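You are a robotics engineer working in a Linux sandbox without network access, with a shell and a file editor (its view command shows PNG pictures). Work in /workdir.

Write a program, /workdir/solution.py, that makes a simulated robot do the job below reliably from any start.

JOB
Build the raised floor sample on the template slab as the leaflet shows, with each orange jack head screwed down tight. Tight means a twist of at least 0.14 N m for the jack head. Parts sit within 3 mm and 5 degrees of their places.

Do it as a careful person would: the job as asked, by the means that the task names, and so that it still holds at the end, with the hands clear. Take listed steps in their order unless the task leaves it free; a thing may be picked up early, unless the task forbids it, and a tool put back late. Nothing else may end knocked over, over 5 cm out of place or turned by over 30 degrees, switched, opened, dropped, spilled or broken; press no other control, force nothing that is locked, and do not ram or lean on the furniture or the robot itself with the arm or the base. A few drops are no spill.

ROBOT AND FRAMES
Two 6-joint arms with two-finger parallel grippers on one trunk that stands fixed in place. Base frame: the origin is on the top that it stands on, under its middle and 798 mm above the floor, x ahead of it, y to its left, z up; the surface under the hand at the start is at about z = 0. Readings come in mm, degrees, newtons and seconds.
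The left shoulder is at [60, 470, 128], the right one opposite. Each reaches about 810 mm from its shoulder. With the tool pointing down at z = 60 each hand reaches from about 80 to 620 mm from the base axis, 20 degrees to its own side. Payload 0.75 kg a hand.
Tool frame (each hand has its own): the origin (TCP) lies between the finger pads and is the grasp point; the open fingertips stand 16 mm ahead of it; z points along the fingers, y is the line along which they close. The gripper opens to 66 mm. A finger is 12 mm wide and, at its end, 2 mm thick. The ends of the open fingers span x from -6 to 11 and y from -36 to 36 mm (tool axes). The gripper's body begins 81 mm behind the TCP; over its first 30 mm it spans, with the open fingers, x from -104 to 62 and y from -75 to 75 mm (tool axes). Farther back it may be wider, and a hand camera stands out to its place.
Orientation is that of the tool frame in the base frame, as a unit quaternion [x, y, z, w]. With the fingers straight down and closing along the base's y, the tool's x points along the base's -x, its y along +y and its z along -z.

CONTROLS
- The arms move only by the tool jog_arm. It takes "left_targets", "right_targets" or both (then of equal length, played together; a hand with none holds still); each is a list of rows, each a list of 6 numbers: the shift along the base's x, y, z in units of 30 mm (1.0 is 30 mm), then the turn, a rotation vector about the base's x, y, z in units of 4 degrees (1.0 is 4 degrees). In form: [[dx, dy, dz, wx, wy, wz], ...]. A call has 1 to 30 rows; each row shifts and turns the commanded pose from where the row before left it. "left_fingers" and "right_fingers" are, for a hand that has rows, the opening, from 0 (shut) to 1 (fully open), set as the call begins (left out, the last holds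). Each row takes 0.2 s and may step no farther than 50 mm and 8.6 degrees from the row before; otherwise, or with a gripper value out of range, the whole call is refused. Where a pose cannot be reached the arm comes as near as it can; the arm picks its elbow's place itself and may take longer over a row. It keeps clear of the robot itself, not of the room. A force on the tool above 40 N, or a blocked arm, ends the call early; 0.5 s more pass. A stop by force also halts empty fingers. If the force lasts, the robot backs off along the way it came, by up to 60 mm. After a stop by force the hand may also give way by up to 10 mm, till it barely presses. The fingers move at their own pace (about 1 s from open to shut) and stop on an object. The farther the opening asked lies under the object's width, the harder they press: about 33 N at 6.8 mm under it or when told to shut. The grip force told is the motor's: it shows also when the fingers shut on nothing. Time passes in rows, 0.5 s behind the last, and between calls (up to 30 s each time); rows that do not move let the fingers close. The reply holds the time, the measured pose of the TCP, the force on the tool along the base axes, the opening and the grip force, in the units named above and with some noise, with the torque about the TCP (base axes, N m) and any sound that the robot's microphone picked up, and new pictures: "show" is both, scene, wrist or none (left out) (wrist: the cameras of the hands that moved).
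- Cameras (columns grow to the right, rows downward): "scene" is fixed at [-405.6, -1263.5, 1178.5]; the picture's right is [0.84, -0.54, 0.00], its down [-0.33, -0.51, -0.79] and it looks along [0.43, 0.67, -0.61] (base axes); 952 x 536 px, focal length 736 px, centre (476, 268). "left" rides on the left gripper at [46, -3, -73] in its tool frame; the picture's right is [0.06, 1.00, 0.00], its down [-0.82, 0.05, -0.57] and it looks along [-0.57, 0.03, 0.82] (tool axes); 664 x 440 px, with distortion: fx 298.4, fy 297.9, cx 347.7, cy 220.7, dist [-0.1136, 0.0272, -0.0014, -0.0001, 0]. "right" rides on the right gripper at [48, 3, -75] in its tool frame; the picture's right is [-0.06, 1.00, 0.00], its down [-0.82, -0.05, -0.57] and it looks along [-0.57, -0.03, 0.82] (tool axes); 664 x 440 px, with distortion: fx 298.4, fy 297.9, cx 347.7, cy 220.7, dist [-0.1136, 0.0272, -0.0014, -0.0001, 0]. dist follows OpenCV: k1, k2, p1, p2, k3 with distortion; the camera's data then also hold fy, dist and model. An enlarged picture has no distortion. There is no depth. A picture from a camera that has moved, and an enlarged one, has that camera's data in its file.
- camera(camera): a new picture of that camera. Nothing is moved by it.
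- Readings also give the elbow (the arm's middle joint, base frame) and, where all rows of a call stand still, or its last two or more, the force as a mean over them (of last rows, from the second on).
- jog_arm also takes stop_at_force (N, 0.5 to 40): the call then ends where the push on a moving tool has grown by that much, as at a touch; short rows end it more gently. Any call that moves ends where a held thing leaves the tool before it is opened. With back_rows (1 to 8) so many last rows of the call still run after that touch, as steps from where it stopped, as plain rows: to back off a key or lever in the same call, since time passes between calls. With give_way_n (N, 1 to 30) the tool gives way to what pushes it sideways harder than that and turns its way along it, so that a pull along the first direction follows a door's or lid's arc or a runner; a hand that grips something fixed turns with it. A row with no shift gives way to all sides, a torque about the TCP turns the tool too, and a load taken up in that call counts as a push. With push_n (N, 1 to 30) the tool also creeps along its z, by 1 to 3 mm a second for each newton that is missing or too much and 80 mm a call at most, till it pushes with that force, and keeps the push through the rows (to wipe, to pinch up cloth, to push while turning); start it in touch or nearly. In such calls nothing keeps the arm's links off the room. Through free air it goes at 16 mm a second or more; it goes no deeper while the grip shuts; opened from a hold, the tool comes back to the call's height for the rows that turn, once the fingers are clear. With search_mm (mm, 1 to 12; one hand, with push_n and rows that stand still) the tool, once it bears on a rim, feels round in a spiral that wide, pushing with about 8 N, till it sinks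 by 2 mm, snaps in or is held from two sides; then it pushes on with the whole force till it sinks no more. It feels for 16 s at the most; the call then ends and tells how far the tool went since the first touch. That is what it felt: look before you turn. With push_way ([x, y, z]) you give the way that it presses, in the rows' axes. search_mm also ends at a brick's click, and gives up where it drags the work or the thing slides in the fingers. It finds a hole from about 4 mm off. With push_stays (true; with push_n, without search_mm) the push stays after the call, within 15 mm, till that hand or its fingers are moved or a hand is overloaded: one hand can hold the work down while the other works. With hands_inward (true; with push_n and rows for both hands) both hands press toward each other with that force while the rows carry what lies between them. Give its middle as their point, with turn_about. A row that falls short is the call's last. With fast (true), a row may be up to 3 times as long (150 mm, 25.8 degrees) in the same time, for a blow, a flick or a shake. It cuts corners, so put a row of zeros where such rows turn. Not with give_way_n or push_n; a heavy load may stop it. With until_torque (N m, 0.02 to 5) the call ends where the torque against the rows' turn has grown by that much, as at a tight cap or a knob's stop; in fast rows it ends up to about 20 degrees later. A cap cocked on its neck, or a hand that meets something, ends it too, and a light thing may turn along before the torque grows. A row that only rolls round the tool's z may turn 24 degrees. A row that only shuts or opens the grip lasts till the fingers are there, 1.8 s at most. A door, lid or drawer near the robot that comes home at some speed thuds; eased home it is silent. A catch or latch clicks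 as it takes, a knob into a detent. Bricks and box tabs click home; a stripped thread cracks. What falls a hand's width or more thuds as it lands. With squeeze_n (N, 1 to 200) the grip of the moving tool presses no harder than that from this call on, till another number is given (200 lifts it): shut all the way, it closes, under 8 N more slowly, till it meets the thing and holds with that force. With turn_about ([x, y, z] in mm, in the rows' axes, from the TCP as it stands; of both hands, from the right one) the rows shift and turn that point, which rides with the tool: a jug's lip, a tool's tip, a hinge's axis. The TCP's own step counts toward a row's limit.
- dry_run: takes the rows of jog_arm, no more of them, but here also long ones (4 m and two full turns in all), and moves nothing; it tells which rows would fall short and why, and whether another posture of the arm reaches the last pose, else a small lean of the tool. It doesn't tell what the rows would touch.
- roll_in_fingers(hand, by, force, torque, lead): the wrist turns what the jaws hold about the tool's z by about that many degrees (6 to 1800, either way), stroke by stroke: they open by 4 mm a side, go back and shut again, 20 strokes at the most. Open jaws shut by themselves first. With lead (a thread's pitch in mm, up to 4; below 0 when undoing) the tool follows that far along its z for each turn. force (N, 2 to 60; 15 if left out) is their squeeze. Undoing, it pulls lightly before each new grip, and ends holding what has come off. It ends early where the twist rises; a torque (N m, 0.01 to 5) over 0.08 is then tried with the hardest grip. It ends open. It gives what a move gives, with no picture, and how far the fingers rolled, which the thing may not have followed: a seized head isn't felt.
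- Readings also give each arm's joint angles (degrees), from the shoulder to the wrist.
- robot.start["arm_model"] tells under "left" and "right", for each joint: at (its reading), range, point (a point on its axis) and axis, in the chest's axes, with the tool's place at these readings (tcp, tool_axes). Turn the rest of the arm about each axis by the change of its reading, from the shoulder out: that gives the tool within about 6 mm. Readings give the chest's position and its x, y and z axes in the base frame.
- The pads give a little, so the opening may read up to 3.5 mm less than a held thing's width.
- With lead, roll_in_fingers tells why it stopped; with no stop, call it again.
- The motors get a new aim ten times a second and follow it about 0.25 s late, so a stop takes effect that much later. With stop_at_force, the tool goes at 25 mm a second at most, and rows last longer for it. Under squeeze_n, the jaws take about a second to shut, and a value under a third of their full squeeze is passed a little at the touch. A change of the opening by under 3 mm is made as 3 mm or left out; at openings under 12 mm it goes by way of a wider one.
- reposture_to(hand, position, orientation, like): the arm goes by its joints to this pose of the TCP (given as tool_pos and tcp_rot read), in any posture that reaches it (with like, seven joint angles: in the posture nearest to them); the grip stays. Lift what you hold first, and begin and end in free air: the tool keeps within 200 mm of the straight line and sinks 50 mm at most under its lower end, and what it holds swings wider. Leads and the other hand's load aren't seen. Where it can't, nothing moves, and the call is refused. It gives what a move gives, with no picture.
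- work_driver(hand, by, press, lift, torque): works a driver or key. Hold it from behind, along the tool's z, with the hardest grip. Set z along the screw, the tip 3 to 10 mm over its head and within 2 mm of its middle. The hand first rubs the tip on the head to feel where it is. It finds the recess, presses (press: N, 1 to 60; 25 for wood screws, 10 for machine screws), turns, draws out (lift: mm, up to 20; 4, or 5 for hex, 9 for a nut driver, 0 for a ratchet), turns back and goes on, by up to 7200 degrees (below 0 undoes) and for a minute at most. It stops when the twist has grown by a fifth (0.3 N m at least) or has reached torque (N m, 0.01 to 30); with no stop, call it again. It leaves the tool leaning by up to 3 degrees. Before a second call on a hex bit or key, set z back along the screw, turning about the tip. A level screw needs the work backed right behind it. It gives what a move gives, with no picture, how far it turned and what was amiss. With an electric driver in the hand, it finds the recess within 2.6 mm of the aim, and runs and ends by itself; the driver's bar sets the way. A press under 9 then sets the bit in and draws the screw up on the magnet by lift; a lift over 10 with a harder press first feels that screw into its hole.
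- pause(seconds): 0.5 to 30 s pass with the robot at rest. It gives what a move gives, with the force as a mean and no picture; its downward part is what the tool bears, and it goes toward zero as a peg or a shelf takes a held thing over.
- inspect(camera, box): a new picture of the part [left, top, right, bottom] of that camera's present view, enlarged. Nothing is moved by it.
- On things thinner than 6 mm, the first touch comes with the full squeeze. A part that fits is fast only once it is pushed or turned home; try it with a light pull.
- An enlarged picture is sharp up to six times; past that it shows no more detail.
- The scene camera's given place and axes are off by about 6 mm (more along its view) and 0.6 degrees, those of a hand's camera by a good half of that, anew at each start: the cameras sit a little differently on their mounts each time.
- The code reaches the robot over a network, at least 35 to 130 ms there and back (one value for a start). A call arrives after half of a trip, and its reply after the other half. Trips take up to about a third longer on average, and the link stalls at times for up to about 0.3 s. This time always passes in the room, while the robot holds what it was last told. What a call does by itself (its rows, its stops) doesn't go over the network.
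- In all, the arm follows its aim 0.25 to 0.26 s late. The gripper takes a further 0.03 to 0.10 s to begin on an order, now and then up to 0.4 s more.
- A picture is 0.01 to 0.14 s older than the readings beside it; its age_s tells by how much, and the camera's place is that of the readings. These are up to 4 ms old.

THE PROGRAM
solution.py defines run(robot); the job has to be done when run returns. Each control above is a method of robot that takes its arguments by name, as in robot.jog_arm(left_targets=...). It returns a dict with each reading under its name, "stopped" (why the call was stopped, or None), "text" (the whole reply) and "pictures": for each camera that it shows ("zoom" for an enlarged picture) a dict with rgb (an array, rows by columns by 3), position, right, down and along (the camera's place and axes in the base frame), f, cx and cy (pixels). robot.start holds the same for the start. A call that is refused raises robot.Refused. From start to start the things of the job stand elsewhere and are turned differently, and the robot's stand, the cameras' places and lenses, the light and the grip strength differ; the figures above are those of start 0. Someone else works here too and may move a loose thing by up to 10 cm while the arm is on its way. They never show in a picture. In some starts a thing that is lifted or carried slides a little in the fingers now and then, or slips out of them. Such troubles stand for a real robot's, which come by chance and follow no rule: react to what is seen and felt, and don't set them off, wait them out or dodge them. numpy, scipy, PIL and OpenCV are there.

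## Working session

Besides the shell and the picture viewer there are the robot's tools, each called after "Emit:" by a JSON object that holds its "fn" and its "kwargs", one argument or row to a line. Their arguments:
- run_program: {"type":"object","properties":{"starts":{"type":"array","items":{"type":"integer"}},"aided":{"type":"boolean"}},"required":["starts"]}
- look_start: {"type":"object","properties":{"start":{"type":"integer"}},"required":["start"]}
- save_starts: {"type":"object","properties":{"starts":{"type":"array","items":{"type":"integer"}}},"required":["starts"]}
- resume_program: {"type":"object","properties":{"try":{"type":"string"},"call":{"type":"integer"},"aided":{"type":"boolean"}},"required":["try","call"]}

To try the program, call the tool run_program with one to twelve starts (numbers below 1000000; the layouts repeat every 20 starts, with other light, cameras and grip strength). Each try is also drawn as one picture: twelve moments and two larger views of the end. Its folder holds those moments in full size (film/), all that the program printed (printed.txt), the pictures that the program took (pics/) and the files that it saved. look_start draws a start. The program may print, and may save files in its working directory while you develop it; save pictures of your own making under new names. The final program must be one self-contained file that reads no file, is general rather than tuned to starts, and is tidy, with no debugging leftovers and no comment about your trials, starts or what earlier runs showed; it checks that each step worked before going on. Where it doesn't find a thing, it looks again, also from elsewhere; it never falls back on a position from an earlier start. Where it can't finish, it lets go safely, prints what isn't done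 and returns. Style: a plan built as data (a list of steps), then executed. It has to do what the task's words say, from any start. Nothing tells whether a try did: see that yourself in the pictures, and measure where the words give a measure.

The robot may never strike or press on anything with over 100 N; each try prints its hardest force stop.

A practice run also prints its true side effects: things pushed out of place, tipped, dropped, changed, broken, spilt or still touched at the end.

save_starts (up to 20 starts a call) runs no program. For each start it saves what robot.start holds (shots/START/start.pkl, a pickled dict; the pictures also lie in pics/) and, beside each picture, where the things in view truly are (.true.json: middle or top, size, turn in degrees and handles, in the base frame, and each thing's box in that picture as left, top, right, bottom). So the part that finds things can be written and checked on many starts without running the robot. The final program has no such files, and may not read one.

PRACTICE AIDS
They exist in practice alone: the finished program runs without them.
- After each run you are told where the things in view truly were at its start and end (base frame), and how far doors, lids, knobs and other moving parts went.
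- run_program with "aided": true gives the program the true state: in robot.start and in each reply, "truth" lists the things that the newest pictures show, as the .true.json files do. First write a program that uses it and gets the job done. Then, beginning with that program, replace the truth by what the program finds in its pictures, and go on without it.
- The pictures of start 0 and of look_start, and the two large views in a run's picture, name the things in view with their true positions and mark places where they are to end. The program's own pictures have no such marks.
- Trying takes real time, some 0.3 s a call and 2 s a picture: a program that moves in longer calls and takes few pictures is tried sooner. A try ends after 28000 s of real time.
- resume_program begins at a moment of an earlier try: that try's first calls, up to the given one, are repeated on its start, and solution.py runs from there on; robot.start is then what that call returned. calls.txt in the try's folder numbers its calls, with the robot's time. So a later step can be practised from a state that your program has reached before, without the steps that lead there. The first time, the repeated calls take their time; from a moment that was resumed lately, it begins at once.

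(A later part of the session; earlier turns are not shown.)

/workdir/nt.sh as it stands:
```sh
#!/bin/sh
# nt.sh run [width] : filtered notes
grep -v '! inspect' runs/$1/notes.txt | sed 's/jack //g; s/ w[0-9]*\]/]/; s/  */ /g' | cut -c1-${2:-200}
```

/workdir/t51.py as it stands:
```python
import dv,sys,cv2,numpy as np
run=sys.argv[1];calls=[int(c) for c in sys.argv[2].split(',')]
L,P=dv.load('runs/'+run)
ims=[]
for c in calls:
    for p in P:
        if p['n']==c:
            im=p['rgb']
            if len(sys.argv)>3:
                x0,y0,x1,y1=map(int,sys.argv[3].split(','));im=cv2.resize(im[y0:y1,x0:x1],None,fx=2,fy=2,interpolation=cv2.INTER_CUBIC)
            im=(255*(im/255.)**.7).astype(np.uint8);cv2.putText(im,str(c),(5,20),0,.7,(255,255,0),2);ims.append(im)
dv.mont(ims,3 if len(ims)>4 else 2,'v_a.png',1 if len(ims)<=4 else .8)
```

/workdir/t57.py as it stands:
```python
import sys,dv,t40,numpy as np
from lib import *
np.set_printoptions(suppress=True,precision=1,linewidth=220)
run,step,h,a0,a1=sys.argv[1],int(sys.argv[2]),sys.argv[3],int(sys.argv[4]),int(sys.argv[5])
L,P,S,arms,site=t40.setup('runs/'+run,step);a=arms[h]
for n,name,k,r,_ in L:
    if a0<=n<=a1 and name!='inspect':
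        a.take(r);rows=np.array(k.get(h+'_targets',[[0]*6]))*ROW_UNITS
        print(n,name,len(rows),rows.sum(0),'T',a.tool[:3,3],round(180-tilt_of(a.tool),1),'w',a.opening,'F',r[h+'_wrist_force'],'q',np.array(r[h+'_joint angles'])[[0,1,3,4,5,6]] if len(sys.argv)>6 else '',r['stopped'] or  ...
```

Emit:
{"fn": "run_program", "kwargs": {
  "starts": [92,73,97,67,60,63,71,75,76,79,86,98]
}}

```text
start 92: the program ran to its end; ended at 1309 s after 889 calls; force stops 0; side effects: none; picture: runs/018_start92/film.png
truly, at the start (base frame, mm): jack foot middle [490.0, 193.0, 29.0], turned 179.0 degrees; jack foot middle [418.0, -406.0, 29.0], turned 31.0 degrees; jack foot middle [530.0, 276.0, 29.0], turned -1.0 degrees; jack foot middle [266.0, -403.0, 29.0], turned -149.0 degrees; pine batten middle [350.0, -275.0, 31.0], turned 0.0 degrees; drilled floorboard middle [530.0, -190.0, 17.0], turned 0.0 degrees; pine batten middle [350.0, 115.0, 31.0], turned 0.0 degrees; drilled floorboard middle [530.0, 30.0, 17.0], turned 0.0 degrees; jack head middle [444.0, 300.0, 35.0], turned -15.0 degrees; jack head middle [523.0, -439.0, 35.0], turned -92.0 degrees; jack head middle [323.0, 323.0, 35.0], turned 64.0 degrees; jack head middle [279.0, -509.0, 35.0], turned 76.0 degrees; template slab middle [345.0, -80.0, 22.0], turned -90.0 degrees; teal work board middle [495.0, -80.0, 5.0], turned -90.0 degrees; leaflet middle [684.0, -80.0, 142.0], turned -90.0 degrees
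truly, at the end (base frame, mm): jack foot middle [285.0, 15.0, 49.0], turned 90.0 degrees; jack foot middle [404.0, -175.0, 49.0], turned 90.0 degrees; jack foot middle [405.0, 15.0, 49.0], turned -90.0 degrees; jack foot middle [285.0, -174.0, 49.0], turned -90.0 degrees; pine batten middle [404.0, -80.0, 106.0], turned 90.0 degrees; drilled floorboard middle [344.0, -108.0, 121.0], turned -91.0 degrees; pine batten middle [284.0, -80.0, 106.0], turned -90.0 degrees; drilled floorboard middle [344.0, -51.0, 121.0], turned 90.0 degrees; jack head middle [405.0, 15.0, 75.0], turned -45.0 degrees; jack head middle [404.0, -175.0, 75.0], turned 60.0 degrees; jack head middle [285.0, 15.0, 75.0], turned 124.0 degrees; jack head middle [285.0, -174.0, 75.0], turned -164.0 degrees

start 73: the program ran to its end; ended at 1259 s after 820 calls; force stops 0; side effects: none; picture: runs/018_start73/film.png
truly, at the start (base frame, mm): jack foot middle [436.0, 359.0, 20.0], turned -169.0 degrees; jack foot middle [415.0, -415.0, 29.0], turned -90.0 degrees; jack foot middle [323.0, 226.0, 29.0], turned -99.0 degrees; jack foot middle [284.0, -466.0, 29.0], turned -126.0 degrees; pine batten middle [350.0, -325.0, 31.0], turned 0.0 degrees; drilled floorboard middle [530.0, -240.0, 17.0], turned 0.0 degrees; pine batten middle [350.0, 65.0, 31.0], turned 0.0 degrees; drilled floorboard middle [530.0, -20.0, 17.0], turned 0.0 degrees; jack head middle [527.0, 223.0, 35.0], turned -156.0 degrees; jack head middle [490.0, -471.0, 35.0], turned 95.0 degrees; jack head middle [293.0, 322.0, 26.0], turned -138.0 degrees; jack head middle [339.0, -558.0, 35.0], turned -137.0 degrees; template slab middle [345.0, -130.0, 22.0], turned -90.0 degrees; teal work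 board middle [495.0, -130.0, 5.0], turned -90.0 degrees
truly, at the end (base frame, mm): jack foot middle [285.0, -35.0, 49.0], turned 180.0 degrees; jack foot middle [404.0, -225.0, 49.0], turned 0.0 degrees; jack foot middle [405.0, -35.0, 49.0], turned 180.0 degrees; jack foot middle [284.0, -225.0, 49.0], turned -1.0 degrees; pine batten middle [285.0, -130.0, 106.0], turned 90.0 degrees; drilled floorboard middle [434.0, -329.0, 17.0], turned -90.0 degrees; pine batten middle [405.0, -130.0, 106.0], turned 90.0 degrees; drilled floorboard middle [401.0, -64.0, 121.0], turned -59.0 degrees; jack head middle [405.0, -35.0, 75.0], turned 174.0 degrees; jack head middle [404.0, -225.0, 75.0], turned -115.0 degrees; jack head middle [285.0, -35.0, 75.0], turned -109.0 degrees; jack head middle [284.0, -225.0, 75.0], turned 163.0 degrees; template slab middle [344.0, -130.0, 22.0], turned -90.0 degrees
the right arm stopped: stopped in row 13 (right hand): the held thing left the tool; the commanded pose is now the measured one
a floorboard isn't where it was
the floorboard doesn't go into its seat
the left arm stopped: out of reach
the left arm stopped: out of reach
the left arm stopped: out of reach
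the left arm stopped: out of reach
the left arm stopped: out of reach
the left arm stopped: out of reach
the left arm stopped: out of reach
the left arm stopped: out of reach
the left arm stopped: out of reach
Not done: set floorboard at (0, 28.5); set floorboard at (0, -28.5); check floorboard at (0, 28.5)

start 97: the program ran to its end; ended at 2034 s after 1801 calls; force stops 0; side effects: none; picture: runs/018_start97/film.png
truly, at the start (base frame, mm): jack foot middle [299.0, 354.0, 20.0], turned -43.0 degrees; jack foot middle [494.0, -523.0, 29.0], turned 107.0 degrees; jack foot middle [531.0, 356.0, 20.0], turned 101.0 degrees; jack foot middle [428.0, -423.0, 29.0], turned -157.0 degrees; pine batten middle [350.0, -325.0, 31.0], turned 0.0 degrees; drilled floorboard middle [531.0, -268.0, 17.0], turned 169.0 degrees; pine batten middle [350.0, 65.0, 31.0], turned 0.0 degrees; drilled floorboard middle [530.0, -20.0, 17.0], turned 0.0 degrees; jack head middle [507.0, 260.0, 35.0], turned -44.0 degrees; jack head middle [288.0, -398.0, 35.0], turned -39.0 degrees; jack head middle [336.0, 175.0, 35.0], turned -108.0 degrees; jack head middle [333.0, -532.0, 35.0], turned 36.0 degrees; template slab middle [345.0, -130.0, 22.0], turned -90.0 degrees; teal work board middle [495.0, -130.0, 5.0], turned -90.0 degrees; leaflet middle [684.0, -130.0, 142.0], turned -90.0 degrees
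truly, at the end (base frame, mm): jack foot middle [404.0, -35.0, 49.0], turned 179.0 degrees; jack foot middle [404.0, -225.0, 49.0], turned 179.0 degrees; jack foot middle [284.0, -35.0, 49.0], turned 0.0 degrees; jack foot middle [283.0, -225.0, 49.0], turned -90.0 degrees; pine batten middle [404.0, -130.0, 106.0], turned 90.0 degrees; drilled floorboard middle [344.0, -101.0, 121.0], turned -90.0 degrees; pine batten middle [285.0, -130.0, 106.0], turned 90.0 degrees; drilled floorboard middle [466.0, 148.0, 17.0], turned 45.0 degrees; jack head middle [404.0, -35.0, 75.0], turned -75.0 degrees; jack head middle [283.0, -225.0, 75.0], turned -9.0 degrees; jack head middle [284.0, -35.0, 75.0], turned -138.0 degrees; jack head middle [404.0, -225.0, 75.0], turned 35.0 degrees; teal work board middle [495.0, -130.0, 5.0], turned -90.0 degrees; template slab middle [344.0, -130.0, 22.0], turned -90.0 degrees; leaflet middle [684.0, -130.0, 142.0], turned -90.0 degrees
no hand can take the floorboard
the floorboard doesn't stay in one place
the floorboard doesn't stay in one place
the floorboard doesn't stay in one place
the floorboard doesn't stay in one place
 zip(way, way[1:])] + [np.zeros(6)] * rest, **options)
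           ~~~~~~~~^^^^^^^^^^^^^^^^^^^^^^^^^^^^^^^^^^^^^^^^^^^^^^^^^^^^^^^^^^^^^^^^^^^^^^^^^^^^^^^^^^^^
  File "solution.py", line 1682, in g
    r=f(*a,**k)
  File "solution.py", line 758, in jog
    self.take(self.robot.jog_arm(**{self.name + "_targets": (some / ROW_UNITS).tolist()}, **options))
              ~~~~~~~~~~~~~~~~~~^^^^^^^^^^^^^^^^^^^^^^^^^^^^^^^^^^^^^^^^^^^^^^^^^^^^^^^^^^^^^^^^^^^^
  File "solution.py", line 1668, in call
    if len(LOG)>MAXCALLS or len(STOPS)>MAXSTOPS or wall.time()-T0>MAXWALL: raise Watchdog()
                                                                           ^^^^^^^^^^^^^^^^
<run_path>.Watchdog

start 67: the program ran to its end; ended at 1115 s after 731 calls; force stops 0; side effects: none; picture: runs/018_start67/film.png
truly, at the start (base frame, mm): jack foot middle [512.0, 427.0, 29.0], turned 123.0 degrees; jack foot middle [523.0, -278.0, 29.0], turned -99.0 degrees; jack foot middle [298.0, 321.0, 29.0], turned 149.0 degrees; jack foot middle [281.0, -255.0, 29.0], turned 25.0 degrees; pine batten middle [350.0, -175.0, 31.0], turned 0.0 degrees; drilled floorboard middle [530.0, -90.0, 17.0], turned 0.0 degrees; pine batten middle [350.0, 215.0, 31.0], turned 0.0 degrees; drilled floorboard middle [530.0, 130.0, 17.0], turned 0.0 degrees; jack head middle [312.0, 423.0, 35.0], turned 37.0 degrees; jack head middle [417.0, -258.0, 35.0], turned -177.0 degrees; jack head middle [496.0, 305.0, 35.0], turned -145.0 degrees; jack head middle [328.0, -403.0, 35.0], turned 123.0 degrees; template slab middle [345.0, 20.0, 22.0], turned -90.0 degrees; teal work board middle [495.0, 20.0, 5.0], turned -90.0 degrees; leaflet middle [684.0, 20.0, 142.0], turned -90.0 degrees
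truly, at the end (base frame, mm): jack foot middle [284.0, 115.0, 49.0], turned -1.0 degrees; jack foot middle [404.0, -75.0, 49.0], turned -1.0 degrees; jack foot middle [405.0, 115.0, 49.0], turned 89.0 degrees; jack foot middle [284.0, -75.0, 49.0], turned 89.0 degrees; pine batten middle [284.0, 21.0, 106.0], turned 90.0 degrees; drilled floorboard middle [344.0, -7.0, 121.0], turned -91.0 degrees; pine batten middle [404.0, 20.0, 106.0], turned 90.0 degrees; drilled floorboard middle [345.0, 50.0, 121.0], turned 89.0 degrees; jack head middle [284.0, 115.0, 75.0], turned 97.0 degrees; jack head middle [404.0, -75.0, 75.0], turned -87.0 degrees; jack head middle [405.0, 115.0, 75.0], turned 94.0 degrees; jack head middle [284.0, -75.0, 75.0], turned 63.0 degrees

start 60: the program ran to its end; ended at 1184 s after 741 calls; force stops 0; side effects: none; picture: runs/018_start60/film.png
truly, at the start (base frame, mm): jack foot middle [501.0, 271.0, 29.0], turned -16.0 degrees; jack foot middle [371.0, -293.0, 29.0], turned 107.0 degrees; jack foot middle [328.0, 334.0, 29.0], turned 144.0 degrees; jack foot middle [309.0, -379.0, 29.0], turned 102.0 degrees; pine batten middle [350.0, -225.0, 31.0], turned 0.0 degrees; drilled floorboard middle [530.0, -140.0, 17.0], turned 0.0 degrees; pine batten middle [306.0, 175.0, 31.0], turned 168.0 degrees; drilled floorboard middle [530.0, 80.0, 17.0], turned 0.0 degrees; jack head middle [425.0, 424.0, 26.0], turned 64.0 degrees; jack head middle [459.0, -486.0, 25.0], turned 178.0 degrees; jack head middle [310.0, 476.0, 26.0], turned 69.0 degrees; jack head middle [493.0, -314.0, 35.0], turned 106.0 degrees; template slab middle [345.0, -30.0, 22.0], turned -90.0 degrees; teal work board middle [495.0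, -30.0, 5.0], turned -90.0 degrees; leaflet middle [684.0, -30.0, 142.0], turned -90.0 degrees
truly, at the end (base frame, mm): jack foot middle [404.0, 66.0, 49.0], turned -90.0 degrees; jack foot middle [404.0, -124.0, 49.0], turned 179.0 degrees; jack foot middle [285.0, 66.0, 49.0], turned 90.0 degrees; jack foot middle [285.0, -124.0, 49.0], turned -180.0 degrees; pine batten middle [405.0, -28.0, 106.0], turned 90.0 degrees; drilled floorboard middle [346.0, -57.0, 121.0], turned -90.0 degrees; pine batten middle [285.0, -28.0, 106.0], turned -90.0 degrees; drilled floorboard middle [344.0, 1.0, 121.0], turned 90.0 degrees; jack head middle [404.0, 66.0, 75.0], turned -57.0 degrees; jack head middle [285.0, 66.0, 75.0], turned 128.0 degrees; jack head middle [285.0, -124.0, 75.0], turned 165.0 degrees

start 63: the program ran to its end; ended at 1222 s after 827 calls; force stops 0; side effects: none; picture: runs/018_start63/film.png
truly, at the start (base frame, mm): jack foot middle [504.0, 260.0, 29.0], turned 16.0 degrees; jack foot middle [459.0, -313.0, 29.0], turned 7.0 degrees; jack foot middle [470.0, 348.0, 29.0], turned 163.0 degrees; jack foot middle [329.0, -336.0, 29.0], turned -14.0 degrees; pine batten middle [303.0, -224.0, 31.0], turned 171.0 degrees; drilled floorboard middle [530.0, -140.0, 17.0], turned 0.0 degrees; pine batten middle [350.0, 165.0, 31.0], turned 0.0 degrees; drilled floorboard middle [530.0, 80.0, 17.0], turned 0.0 degrees; jack head middle [368.0, 279.0, 35.0], turned 111.0 degrees; jack head middle [290.0, -493.0, 25.0], turned -162.0 degrees; jack head middle [346.0, 362.0, 35.0], turned -9.0 degrees; jack head middle [495.0, -406.0, 35.0], turned -147.0 degrees; template slab middle [345.0, -30.0, 22.0], turned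 -90.0 degrees; teal work board middle [495.0, -30.0, 5.0], turned -90.0 degrees; leaflet middle [684.0, -30.0, 142.0], turned -90.0 degrees; spirit level middle [680.0, -565.0, 26.0], turned 0.0 degrees
truly, at the end (base frame, mm): jack foot middle [405.0, 66.0, 49.0], turned -90.0 degrees; jack foot middle [404.0, -124.0, 49.0], turned 90.0 degrees; jack foot middle [284.0, 66.0, 49.0], turned 90.0 degrees; jack foot middle [284.0, -124.0, 49.0], turned 0.0 degrees; pine batten middle [405.0, -29.0, 106.0], turned -90.0 degrees; drilled floorboard middle [345.0, -57.0, 121.0], turned -90.0 degrees; pine batten middle [284.0, -28.0, 106.0], turned -90.0 degrees; drilled floorboard middle [344.0, 0.0, 121.0], turned 90.0 degrees; jack head middle [405.0, 66.0, 75.0], turned 82.0 degrees; jack head middle [284.0, -124.0, 75.0], turned -26.0 degrees; jack head middle [284.0, 66.0, 75.0], turned 21.0 degrees; jack head middle [404.0, -124.0, 75.0], turned 1.0 degrees
the right arm stopped: stopped in row 4 (right hand): the held thing left the tool; the commanded pose is now the measured one
the left arm stopped: stopped in row 6 (left hand): the held thing left the tool; the commanded pose is now the measured one

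start 71: the program ran to its end; ended at 1106 s after 737 calls; force stops 0; side effects: none; picture: runs/018_start71/film.png
truly, at the start (base frame, mm): jack foot middle [370.0, 439.0, 25.0], turned 57.0 degrees; jack foot middle [480.0, -332.0, 29.0], turned 12.0 degrees; jack foot middle [529.0, 281.0, 29.0], turned 112.0 degrees; jack foot middle [306.0, -307.0, 29.0], turned 154.0 degrees; pine batten middle [350.0, -225.0, 31.0], turned 0.0 degrees; drilled floorboard middle [530.0, -140.0, 17.0], turned 0.0 degrees; pine batten middle [350.0, 165.0, 31.0], turned 0.0 degrees; drilled floorboard middle [530.0, 80.0, 17.0], turned 0.0 degrees; jack head middle [492.0, 396.0, 35.0], turned 20.0 degrees; jack head middle [450.0, -447.0, 35.0], turned 65.0 degrees; jack head middle [293.0, 298.0, 35.0], turned 81.0 degrees; jack head middle [330.0, -451.0, 35.0], turned 60.0 degrees; template slab middle [345.0, -30.0, 22.0], turned -90.0 degrees; teal work board middle [495.0, -30.0, 5.0], turned -90.0 degrees; leaflet middle [684.0, -30.0, 142.0], turned -90.0 degrees
truly, at the end (base frame, mm): jack foot middle [285.0, 66.0, 49.0], turned 0.0 degrees; jack foot middle [405.0, -124.0, 49.0], turned 90.0 degrees; jack foot middle [404.0, 66.0, 49.0], turned 0.0 degrees; jack foot middle [285.0, -124.0, 49.0], turned 180.0 degrees; pine batten middle [404.0, -28.0, 106.0], turned 90.0 degrees; drilled floorboard middle [344.0, -57.0, 121.0], turned -90.0 degrees; pine batten middle [284.0, -28.0, 106.0], turned -90.0 degrees; drilled floorboard middle [344.0, 1.0, 121.0], turned 90.0 degrees; jack head middle [285.0, 66.0, 75.0], turned -12.0 degrees; jack head middle [405.0, -124.0, 75.0], turned -177.0 degrees; jack head middle [404.0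, 66.0, 75.0], turned -11.0 degrees; jack head middle [285.0, -124.0, 75.0], turned -31.0 degrees

start 75: the program ran to its end; ended at 1216 s after 873 calls; force stops 0; side effects: none; picture: runs/018_start75/film.png
truly, at the start (base frame, mm): jack foot middle [512.0, 351.0, 29.0], turned 152.0 degrees; jack foot middle [384.0, -309.0, 29.0], turned -110.0 degrees; jack foot middle [315.0, 265.0, 29.0], turned 64.0 degrees; jack foot middle [281.0, -393.0, 29.0], turned 7.0 degrees; pine batten middle [350.0, -225.0, 31.0], turned 0.0 degrees; drilled floorboard middle [522.0, -123.0, 17.0], turned -1.0 degrees; pine batten middle [350.0, 165.0, 31.0], turned 0.0 degrees; drilled floorboard middle [530.0, 80.0, 17.0], turned 0.0 degrees; jack head middle [348.0, 488.0, 26.0], turned 83.0 degrees; jack head middle [367.0, -450.0, 35.0], turned 9.0 degrees; jack head middle [423.0, 237.0, 35.0], turned -40.0 degrees; jack head middle [492.0, -432.0, 35.0], turned -138.0 degrees; template slab middle [345.0, -30.0, 22.0], turned -90.0 degrees; teal work board middle [495.0, -30.0, 5.0], turned -90.0 degrees; leaflet middle [684.0, -30.0, 142.0], turned -90.0 degrees
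truly, at the end (base frame, mm): jack foot middle [284.0, 66.0, 49.0], turned 89.0 degrees; jack foot middle [284.0, -124.0, 49.0], turned -1.0 degrees; jack foot middle [404.0, 65.0, 49.0], turned 0.0 degrees; jack foot middle [404.0, -125.0, 49.0], turned 89.0 degrees; pine batten middle [404.0, -30.0, 106.0], turned 90.0 degrees; drilled floorboard middle [343.0, -57.0, 121.0], turned -90.0 degrees; pine batten middle [284.0, -28.0, 106.0], turned -90.0 degrees; drilled floorboard middle [344.0, 0.0, 121.0], turned 89.0 degrees; jack head middle [404.0, 65.0, 75.0], turned 52.0 degrees; jack head middle [284.0, -124.0, 75.0], turned -20.0 degrees; jack head middle [284.0, 66.0, 75.0], turned -72.0 degrees
the floorboard has shifted in the fingers
the right arm stopped: stopped in row 5 (right hand): the held thing left the tool; the commanded pose is now the measured one
the right arm stopped: stopped in row 5 (right hand): the held thing left the tool; the commanded pose is now the measured one
the floorboard doesn't go into its seat

start 76: the program ran to its end; ended at 1278 s after 818 calls; force stops 0; side effects: none; picture: runs/018_start76/film.png
truly, at the start (base frame, mm): jack foot middle [312.0, 258.0, 29.0], turned 125.0 degrees; jack foot middle [510.0, -406.0, 29.0], turned 60.0 degrees; jack foot middle [281.0, 447.0, 20.0], turned 2.0 degrees; jack foot middle [267.0, -352.0, 29.0], turned 93.0 degrees; pine batten middle [350.0, -225.0, 31.0], turned 0.0 degrees; drilled floorboard middle [530.0, -140.0, 17.0], turned 0.0 degrees; pine batten middle [350.0, 165.0, 31.0], turned 0.0 degrees; drilled floorboard middle [530.0, 80.0, 17.0], turned 0.0 degrees; jack head middle [502.0, 452.0, 26.0], turned -176.0 degrees; jack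 head middle [367.0, -400.0, 35.0], turned 23.0 degrees; jack head middle [444.0, 357.0, 35.0], turned 168.0 degrees; jack head middle [428.0, -302.0, 35.0], turned -124.0 degrees; template slab middle [345.0, -30.0, 22.0], turned -90.0 degrees; teal work board middle [495.0, -30.0, 5.0], turned -90.0 degrees; leaflet middle [684.0, -30.0, 142.0], turned -90.0 degrees
truly, at the end (base frame, mm): jack foot middle [404.0, 65.0, 49.0], turned 89.0 degrees; jack foot middle [284.0, -124.0, 49.0], turned 180.0 degrees; jack foot middle [285.0, 66.0, 49.0], turned -90.0 degrees; jack foot middle [404.0, -125.0, 49.0], turned 179.0 degrees; pine batten middle [404.0, -29.0, 106.0], turned 90.0 degrees; drilled floorboard middle [344.0, -58.0, 121.0], turned -90.0 degrees; pine batten middle [284.0, -29.0, 106.0], turned -90.0 degrees; drilled floorboard middle [344.0, 1.0, 121.0], turned -90.0 degrees; jack head middle [404.0, 65.0, 75.0], turned 64.0 degrees; jack head middle [404.0, -125.0, 75.0], turned 52.0 degrees; jack head middle [285.0, 66.0, 75.0], turned 137.0 degrees; jack head middle [284.0, -124.0, 75.0], turned -94.0 degrees
the left arm stopped: stopped in row 8 (left hand): the held thing left the tool; the commanded pose is now the measured one
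the right arm stopped: stopped in row 4 (right hand): the held thing left the tool; the commanded pose is now the measured one
the right arm stopped: stopped in row 7 (right hand): the held thing left the tool; the commanded pose is now the measured one
the floorboard has shifted in the fingers

start 79: the program ran to its end; ended at 1168 s after 795 calls; force stops 0; side effects: none; picture: runs/018_start79/film.png
truly, at the start (base frame, mm): jack foot middle [294.0, 445.0, 20.0], turned -146.0 degrees; jack foot middle [273.0, -339.0, 29.0], turned -99.0 degrees; jack foot middle [300.0, 344.0, 29.0], turned -59.0 degrees; jack foot middle [523.0, -380.0, 29.0], turned 157.0 degrees; pine batten middle [350.0, -225.0, 31.0], turned 0.0 degrees; drilled floorboard middle [530.0, -140.0, 17.0], turned 0.0 degrees; pine batten middle [350.0, 165.0, 31.0], turned 0.0 degrees; drilled floorboard middle [530.0, 80.0, 17.0], turned 0.0 degrees; jack head middle [503.0, 283.0, 35.0], turned -177.0 degrees; jack head middle [502.0, -292.0, 35.0], turned -166.0 degrees; jack head middle [511.0, 373.0, 35.0], turned -86.0 degrees; jack head middle [297.0, -456.0, 35.0], turned 163.0 degrees; template slab middle [345.0, -30.0, 22.0], turned -90.0 degrees; teal work board middle [495.0, -30.0, 5.0], turned -90.0 degrees; leaflet middle [684.0, -30.0, 142.0], turned -90.0 degrees
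truly, at the end (base frame, mm): jack foot middle [405.0, 66.0, 49.0], turned 90.0 degrees; jack foot middle [285.0, -124.0, 49.0], turned -90.0 degrees; jack foot middle [285.0, 66.0, 49.0], turned 180.0 degrees; jack foot middle [405.0, -124.0, 49.0], turned -90.0 degrees; pine batten middle [405.0, -29.0, 106.0], turned 90.0 degrees; drilled floorboard middle [345.0, -57.0, 121.0], turned -90.0 degrees; pine batten middle [285.0, -28.0, 106.0], turned -90.0 degrees; drilled floorboard middle [346.0, 0.0, 121.0], turned 90.0 degrees; jack head middle [405.0, 66.0, 75.0], turned 63.0 degrees; jack head middle [405.0, -124.0, 75.0], turned -74.0 degrees; jack head middle [285.0, 66.0, 75.0], turned -30.0 degrees; jack head middle [285.0, -124.0, 75.0], turned -82.0 degrees
the jack head isn't down tight
the jack head isn't down tight
the jack head isn't down tight

start 86: the program ran to its end; ended at 1118 s after 733 calls; force stops 0; side effects: none; picture: runs/018_start86/film.png
truly, at the start (base frame, mm): jack foot middle [307.0, 284.0, 29.0], turned 12.0 degrees; jack foot middle [405.0, -343.0, 29.0], turned -117.0 degrees; jack foot middle [317.0, 390.0, 29.0], turned 89.0 degrees; jack foot middle [515.0, -361.0, 29.0], turned 35.0 degrees; pine batten middle [286.0, -204.0, 31.0], turned -179.0 degrees; drilled floorboard middle [530.0, -140.0, 17.0], turned 0.0 degrees; pine batten middle [350.0, 165.0, 31.0], turned 0.0 degrees; drilled floorboard middle [530.0, 80.0, 17.0], turned 0.0 degrees; jack head middle [494.0, 359.0, 35.0], turned -5.0 degrees; jack head middle [272.0, -305.0, 35.0], turned -160.0 degrees; jack head middle [527.0, 234.0, 35.0], turned 66.0 degrees; jack head middle [306.0, -423.0, 35.0], turned 76.0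 degrees; template slab middle [345.0, -30.0, 22.0], turned -90.0 degrees; teal work board middle [495.0, -30.0, 5.0], turned -90.0 degrees; leaflet middle [684.0, -30.0, 142.0], turned -90.0 degrees
truly, at the end (base frame, mm): jack foot middle [404.0, 65.0, 49.0], turned -90.0 degrees; jack foot middle [285.0, -124.0, 49.0], turned 0.0 degrees; jack foot middle [285.0, 66.0, 49.0], turned 90.0 degrees; jack foot middle [404.0, -125.0, 49.0], turned 90.0 degrees; pine batten middle [404.0, -29.0, 106.0], turned -90.0 degrees; drilled floorboard middle [344.0, -58.0, 121.0], turned -90.0 degrees; pine batten middle [284.0, -29.0, 106.0], turned -90.0 degrees; drilled floorboard middle [344.0, 0.0, 121.0], turned 90.0 degrees; jack head middle [285.0, 66.0, 75.0], turned -35.0 degrees; jack head middle [404.0, 65.0, 75.0], turned -24.0 degrees; jack head middle [285.0, -124.0, 75.0], turned 166.0 degrees

start 98: the program ran to its end; ended at 1171 s after 793 calls; force stops 0; side effects: none; picture: runs/018_start98/film.png
truly, at the start (base frame, mm): jack foot middle [463.0, 261.0, 29.0], turned -114.0 degrees; jack foot middle [499.0, -315.0, 29.0], turned 124.0 degrees; jack foot middle [363.0, 254.0, 29.0], turned -125.0 degrees; jack foot middle [500.0, -413.0, 29.0], turned -1.0 degrees; pine batten middle [350.0, -225.0, 31.0], turned 0.0 degrees; drilled floorboard middle [530.0, -140.0, 17.0], turned 0.0 degrees; pine batten middle [350.0, 165.0, 31.0], turned 0.0 degrees; drilled floorboard middle [530.0, 80.0, 17.0], turned 0.0 degrees; jack head middle [375.0, 427.0, 25.0], turned 16.0 degrees; jack head middle [297.0, -343.0, 35.0], turned 131.0 degrees; jack head middle [449.0, 387.0, 35.0], turned -6.0 degrees; jack head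 middle [297.0, -440.0, 35.0], turned -171.0 degrees; template slab middle [345.0, -30.0, 22.0], turned -90.0 degrees; teal work board middle [495.0, -30.0, 5.0], turned -90.0 degrees; leaflet middle [684.0, -30.0, 142.0], turned -90.0 degrees
truly, at the end (base frame, mm): jack foot middle [284.0, 66.0, 49.0], turned 180.0 degrees; jack foot middle [284.0, -124.0, 49.0], turned 180.0 degrees; jack foot middle [404.0, 65.0, 49.0], turned 179.0 degrees; jack foot middle [404.0, -125.0, 49.0], turned 89.0 degrees; pine batten middle [404.0, -29.0, 106.0], turned -90.0 degrees; drilled floorboard middle [343.0, -59.0, 121.0], turned -90.0 degrees; pine batten middle [284.0, -30.0, 106.0], turned -90.0 degrees; drilled floorboard middle [344.0, -1.0, 121.0], turned 90.0 degrees; jack head middle [284.0, 66.0, 75.0], turned -129.0 degrees; jack head middle [404.0, -125.0, 75.0], turned -141.0 degrees; jack head middle [404.0, 65.0, 75.0], turned -98.0 degrees; jack head middle [284.0, -124.0, 75.0], turned -52.0 degrees
```

```bash
cd /workdir; cat > nn.sh <<'E'
#!/bin/sh
# nn.sh run fromstep tostep [width]
./nt.sh $1 400 | awk "/STEP $2 /{p=1} /STEP $3 /{p=0} p" | grep -v 'refit' | sed -E 's/(lower [-0-9.]+) .*(( [^ ]+){3})$/\1 ...\2/' | cut -c1-${4:-170}
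E
chmod +x nn.sh; ./nn.sh 018_start73 15 99 | head -70
```

```text
[648 t1030] STEP 15 set floorboard at (0, 28.5)
[648 t1030] way 18.9 right [530.3 -21.2 8.4 0.5 90.1] lean 25.34 25.33 yaw 90 0 grip [-31.5 0. 23.6] leeway 10.71 50.06
[650 t1034] search floorboard 0.65(0.78) [529. -22. 16.] t0 | 0.65(0.78) [529. -22. 16.] t0
[654 t1038] down [-0.2 -1.1 0.4 -0. -0.3 -0.1] F -0.7
[657 t1041] held True [ 0.6 -0.2 0.4 -0.1 0.2 0. ] w 54.2
[657 t1041] took 54.2 33.3
[658 t1045] ! jog_arm stopped in row 13 (right hand): the held thing left the tool; the commanded pose is now the measured one {'stopped in row 13 (right hand)': 'the hel
[658 t1045] MISHAP the right arm stopped: stopped in row 13 (right hand): the held thing left the tool; the commanded pose is now the measured one [(0.61, 106), (0.61, 10
[660 t1048] refind
[662 t1050] search floorboard 
[664 t1053] search floorboard 
[664 t1053] MISHAP a floorboard isn't where it was [(0.06, 3), (0.11, 5)]
[667 t1059] search floorboard 
[669 t1062] search floorboard 
[671 t1066] search floorboard 
[673 t1068] search floorboard 
[676 t1074] search floorboard 
[678 t1077] search floorboard 
[680 t1081] search floorboard 
[682 t1084] search floorboard 
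[682 t1084] has 1 rboard [ 528. -241.] t0
[684 t1087] search floorboard 0.53(0.54) [289. -73. 134.] t2
[686 t1091] search floorboard 
[688 t1094] search floorboard 
[690 t1097] search floorboard 
[692 t1102] search floorboard 
[694 t1106] search floorboard 
[697 t1112] search floorboard 
[699 t1116] search floorboard 
[701 t1119] search floorboard 
[703 t1123] search floorboard 
[705 t1128] search floorboard 
[707 t1131] search floorboard 
[707 t1131] has 1 rboard [ 528. -241.] t0
[707 t1131] way 1.05 right [ 527.8 -241. 9.3 0.3 90. ] lean 0.28 0.0 yaw 90 0 grip [ 4. 0. 23.] leeway 28.13 43.39
[709 t1136] search floorboard 0.74(0.84) [ 528. -241. 16.] t0 | 0.74(0.84) [ 528. -241. 16.] t0
[713 t1141] down [-0.1 -0.3 0.1 0.1 -0.4 0.2] F 2.4
[716 t1144] held True [ 0.1 -0.2 -0. 0.3 -0.4 -0.1] w 54.2
[716 t1144] took 54.2 32.6
[718 t1148] held True [ 0.6 -0.2 -0.8 -0.2 -0.1 -0. ] w 54.2
[718 t1148] locate [(0.69, 163)] slab [ 342.1 -130.3 35. 0. -0.2] corr [-0.4 0.2 0.4 -0.1 -0.2 0. ]
[729 t1158] lower 16.07 ... -1.0,-0.1,16.7,-0.1:3 -0.7,0.6,16.4,0.1:6 -0.5,1.0,16.1,0.4:13
[732 t1161] held True [ 2.7 -0.2 0.5 -1.2 -12.5 0.2] w 54.2
[732 t1161] locate [(0.73, 169)] slab [ 342.4 -130.5 35. 0. -0.3] corr [-0.7 -0. 0.2 0. -0.3 -0. ]
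[746 t1174] lower 16.25 ... -1.2,0.5,16.4,0.3:5 -1.2,0.6,16.4,0.3:9 -1.1,0.6,16.3,0.3:10
[749 t1177] held True [ 2. -0.1 0.2 -0.8 -12.8 0.4] w 54.2
[749 t1177] locate [(0.68, 133)] slab [ 341.9 -129.9 35. 0. 0.2] corr [ 0.4 -0.2 0.6 0.1 0.2 0. ]
[755 t1183] lower 20.72 ... 0.3,0.9,27.7,0.0:1 1.3,2.5,27.0,-0.2:4 -0.2,1.8,20.7,0.2:8
[758 t1186] held True [ 1. 0.2 0.7 0.3 -6.4 -0.2] w 54.2
[758 t1186] locate [(0.64, 76)] slab [ 342.5 -130.7 35. 0. -0.1] corr [-0.4 0.2 0.3 -0.1 -0.2 0. ]
[773 t1200] lower 10.65 ... -1.4,-0.1,10.7,-0.3:3 -1.5,-0.4,10.7,-0.1:5 -1.5,-0.4,10.7,-0.1:7
[774 t1201] MISHAP the floorboard doesn't go into its seat [(0.64, 76)]
[774 t1201] set_down
[774 t1201] setting_down 6.0 (array([ 433.4, -330.7, 12.2, 2.1, -0. ]), 30.0)
[789 t1216] lower 2.27 ... 0.2,-0.0,6.7,-0.1:3 -0.1,0.2,3.6,-0.0:3 -0.1,0.3,2.3,-0.0:6
[794 t1222] search floorboard 
[796 t1225] search floorboard 
[798 t1229] search floorboard 
[800 t1231] search floorboard 
[803 t1237] search floorboard 
[805 t1239] search floorboard 
[807 t1243] search floorboard 
[809 t1246] search floorboard 
[809 t1246] has 1 rboard [ 433. -330.] t1
[810 t1248] ! jog_arm None {'left hand out of reach, approached as far as the arm can': 'row 4 (row 4: joint 5 at its end (1 is at the shoulder); short by 8.0 mm and 0.0 
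[810 t1248] MISHAP the left arm stopped: out of reach [(0.11, 5), (0.06, 2)]
[811 t1249] ! jog_arm None {'left hand out of reach, approached as far as the arm can': 'row 3 (row 3: joint 5 at its end (1 is at the shoulder); short by 11.0 mm and 0.0
[811 t1249] MISHAP the left arm stopped: out of reach [(0.11, 5), (0.06, 2)]
[812 t1250] ! jog_arm None {'left hand out of reach, approached as far as the arm can': 'row 2 (row 2: joint 5 at its end (1 is at the shoulder); short by 13.0 mm and 0.0
[812 t1250] MISHAP the left arm stopped: out of reach [(0.11, 5), (0.06, 2)]
```

```bash
cd /workdir; ./nn.sh 018_start97 16 99 | head -48
```

```text
[695 t1040] STEP 16 set floorboard at (0, -28.5)
[695 t1040] way inf right [538.2 -15.3 8.9 0.2 90.3] lean 38.2 38.0 yaw 90 -179 grip [10.5 0. 18. ] leeway -21.49 44.04
[695 t1040] shifting inf right
[695 t1040] refind
[697 t1043] search floorboard 0.81(0.78) [538. -13. 16.] t0 | 0.79(0.75) [539. -12. 15.] t0
[697 t1043] MISHAP no hand can take the floorboard [(0.78, 81), (0.75, 58)]
[698 t1046] way inf right [538.3 -12.8 8.4 0.2 90.6] lean 38.16 38.0 yaw 91 -179 grip [10.5 0. 18. ] leeway -21.49 44.04
[698 t1046] shifting 21.84 left
[701 t1052] search floorboard 0.74(0.74) [537. -13. 16.] t0 | 0.74(0.74) [537. -13. 16.] t0
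[705 t1056] down [-2.6 1.6 -3.6 0.3 0.1 -0.3] F 1.1
[708 t1059] held True [-0.9 -0.5 0.8 -0.8 0.4 0.9] w 54.3
[708 t1059] took 54.3 27.7
[708 t1059] set_down
[708 t1059] setting_down 4.55 (array([532. , 36.4, 11. , 1.3, 90.5]), 30.0)
[721 t1071] lower 3.9 ... 0.6,-0.9,7.6,-0.1:2 1.2,-0.6,5.7,-0.1:1 0.8,-0.7,3.9,0.1:5
[724 t1075] way inf right [533. 35.6 9.1 0.9 90.6] lean 37.1 38.0 yaw 90 -179 grip [10.5 0. 18. ] leeway -21.49 44.04
[724 t1075] shifting 3.49 left
[726 t1076] search floorboard 0.75(0.77) [532. 36. 17.] t0 | 0.75(0.77) [532. 36. 17.] t0
[730 t1081] down [-0.1 0.3 -1. -0.3 0. 0.1] F 1.7
[733 t1084] held True [-0.1 -0.1 -0.2 -0.1 0. 0.1] w 54.3
[733 t1084] took 54.3 27.4
[733 t1084] set_down
[733 t1084] setting_down 4.44 (array([532. , 36.3, 9. , 0. , 90.5]), 25.222439282940684)
[749 t1097] lower 6.24 ... 1.5,-0.4,8.1,-0.1:0 1.2,-0.1,6.3,-0.0:3 1.3,-0.1,6.2,0.1:4
[752 t1100] way inf right [533.3 36. 9.5 0.5 90.5] lean 38.45 38.0 yaw 91 -179 grip [10.5 0. 18. ] leeway -21.49 44.04
[752 t1100] shifting 3.32 left
[754 t1101] search floorboard 0.75(0.76) [532. 36. 17.] t0 | 0.75(0.76) [532. 36. 17.] t0
[759 t1106] down [-1.8 1.1 -1.9 0.4 0.4 -0.2] F 0.6
[762 t1109] held True [ 0.2 -0.2 0.1 0.2 -0. 0.3] w 54.3
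[762 t1109] took 54.3 28.3
[762 t1109] set_down
[762 t1109] setting_down 3.17 (array([532. , 36.3, 9. , 0. , 90.5]), 25.22958642380638)
[779 t1122] lower 6.36 ... 0.6,-0.5,8.3,0.0:0 0.2,-0.3,6.6,0.0:1 0.3,-0.3,6.4,0.1:6
[782 t1126] way inf right [532.4 35.9 9.4 0.2 90.5] lean 38.17 38.0 yaw 91 -179 grip [10.5 0. 18. ] leeway -21.49 44.04
[782 t1126] shifting 3.27 left
[784 t1127] search floorboard 0.74(0.75) [532. 36. 17.] t0 | 0.74(0.75) [532. 36. 17.] t0
[788 t1131] down [-0.4 -0.2 0.7 -0.1 -0.1 -0. ] F 1.2
[791 t1134] held True [ 0.3 -0.1 0.3 -0.1 0. 0.1] w 54.3
[791 t1134] took 54.3 28.3
[791 t1134] set_down
[791 t1134] setting_down 3.18 (array([532. , 36.3, 9. , 0. , 90.5]), 25.37394148250266)
[806 t1146] lower 6.41 ... -0.4,0.1,8.3,-0.1:-1 1.3,-1.6,8.0,-0.1:0 1.1,-1.6,6.4,-0.1:6
[809 t1150] way inf right [533.1 34.5 9.7 0.6 90.4] lean 38.61 38.0 yaw 90 -179 grip [10.5 0. 18. ] leeway -21.49 44.04
[809 t1150] shifting 3.39 left
[811 t1151] search floorboard 0.74(0.75) [532. 35. 17.] t0 | 0.74(0.75) [532. 35. 17.] t0
[815 t1155] down [ 0.1 0.7 -0.7 0.2 -0.1 0. ] F 1.1
[818 t1158] held True [ 0. -0.1 -0.1 -0. -0.1 0.1] w 54.3
[818 t1158] took 54.3 27.6
```

```bash
cd /workdir; python3 t57.py 018_start73 15 left 806 814 q 2>&1 | cut -c1-220; for r in runs/017_* runs/018_* runs/014_*; do awk -v r=${r#runs/} '/STEP/{s=$0} / way /{w=$0} /took/{t=$2} /! jog_arm.*left the tool/{sub(/.*STEP/,"",s); g=w; sub(/.*lean/,"lean",g); sub(/leeway.*/,"",g); print r,s,t,$2,"row",$9,g}' $r/notes.txt; done | tr -s ' '
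```

```text
806 jog_arm 13 [ 87.6 222.5  10.4  -7.9  -0.2 -89.8] T [387.8 423.4 331.3] 1.3 w 66.1 F [3.5, -0.3, 2.8] q [  6.4   0.3  69.6   3.  113.6 -79.3] 
808 jog_arm 6 [   1.  -145.2    0.     1.5    0.2   -0.1] T [385.1 270.5 333.1] 0.8 w 66.1 F [3.7, -2.2, 3.9] q [ 29.6  10.9  55.2   2.6 116.8 -56.6] 
810 jog_arm 6 [ -57.1 -137.7   -0.1    1.4   -0.4   -0.2] T [319.6 146.1 347.8] 0.8 w 66.1 F [-3.8, 5.2, -4.9] q [ 49.3  22.2  34.7   2.1 125.7 -37.1] 
811 jog_arm 9 [-40.5  49.4  55.    0.1  -0.1  -0.2] T [311.5 156.6 354.1] 0.4 w 66.1 F [4.6, -3.4, 3.9] q [ 49.2  19.2  38.1   2.  125.6 -37. ] 
812 jog_arm 8 [-40.4  49.5  55.    0.1  -0.1  -0.2] T [306.1 163.7 362.3] 0.9 w 66.1 F [4.2, -5.8, 4.9] q [ 49.2  17.3  39.4   2.  125.7 -37.1] 
813 jog_arm 8 [-40.4  49.4  55.1   0.1  -0.1  -0.3] T [299.4 171.8 369.6] 1.2 w 66.1 F [4.1, -5.3, 4.1] q [ 49.2  15.2  41.    2.  125.9 -37.1] 
814 jog_arm 8 [-40.3  49.5  55.1   0.1  -0.2  -0.3] T [297.2 175.4 372.1] 1.2 w 66.1 F [3.4, -3.7, 2.8] q [ 49.1  14.3  41.8   2.  125.9 -37.1] 
017_start70 15 set floorboard at (0, 28.5) t1132 t1134 row 5 lean 19.35 19.0 yaw -93 -2 grip [-15.1 0. 23.6] 
017_start74 16 set floorboard at (0, -28.5) t1049 t1093 row 5 lean 12.87 12.67 yaw 89 -1 grip [ 1.3 0. 23.6] 
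018_start63 13 set batten at (60, 0) t1035 t1036 row 4 lean 9.12 10.0 yaw -8 90 grip [ 1.3 0. 21.3] 
018_start63 14 set batten at (-60, 0) t1094 t1095 row 6 lean 15.41 15.0 yaw 0 -89 grip [-14.1 0. 21.4] 
018_start73 15 set floorboard at (0, 28.5) t1041 t1045 row 13 lean 25.34 25.33 yaw 90 0 grip [-31.5 0. 23.6] 
018_start75 16 set floorboard at (0, -28.5) t1018 t1058 row 5 lean 6.72 6.33 yaw 88 -1 grip [-12.3 0. 23.4] 
018_start75 16 set floorboard at (0, -28.5) t1018 t1077 row 5 lean 6.49 6.33 yaw -92 -1 grip [ 5.3 0. 22.5] 
018_start76 2 set jack foot at (-60, 95) t191 t194 row 8 lean 1.17 0.0 yaw 91 -90 grip [ 0. 0. 26.] 
018_start76 13 set batten at (60, 0) t1041 t1043 row 4 lean 5.0 5.0 yaw 0 90 grip [-13.4 0. 21.2] 
018_start76 13 set batten at (60, 0) t1060 t1062 row 7 lean 10.23 10.0 yaw 0 90 grip [ 1.3 0. 21.3] 
014_start43 15 set floorboard at (0, 28.5) t1138 t1178 row 5 lean 19.02 19.0 yaw -90 1 grip [-15.1 0. 23.6] 
```

```bash
cd /workdir; python3 t51.py 018_start73 657,662,664,684,686,699
```

```text
(no output)
```

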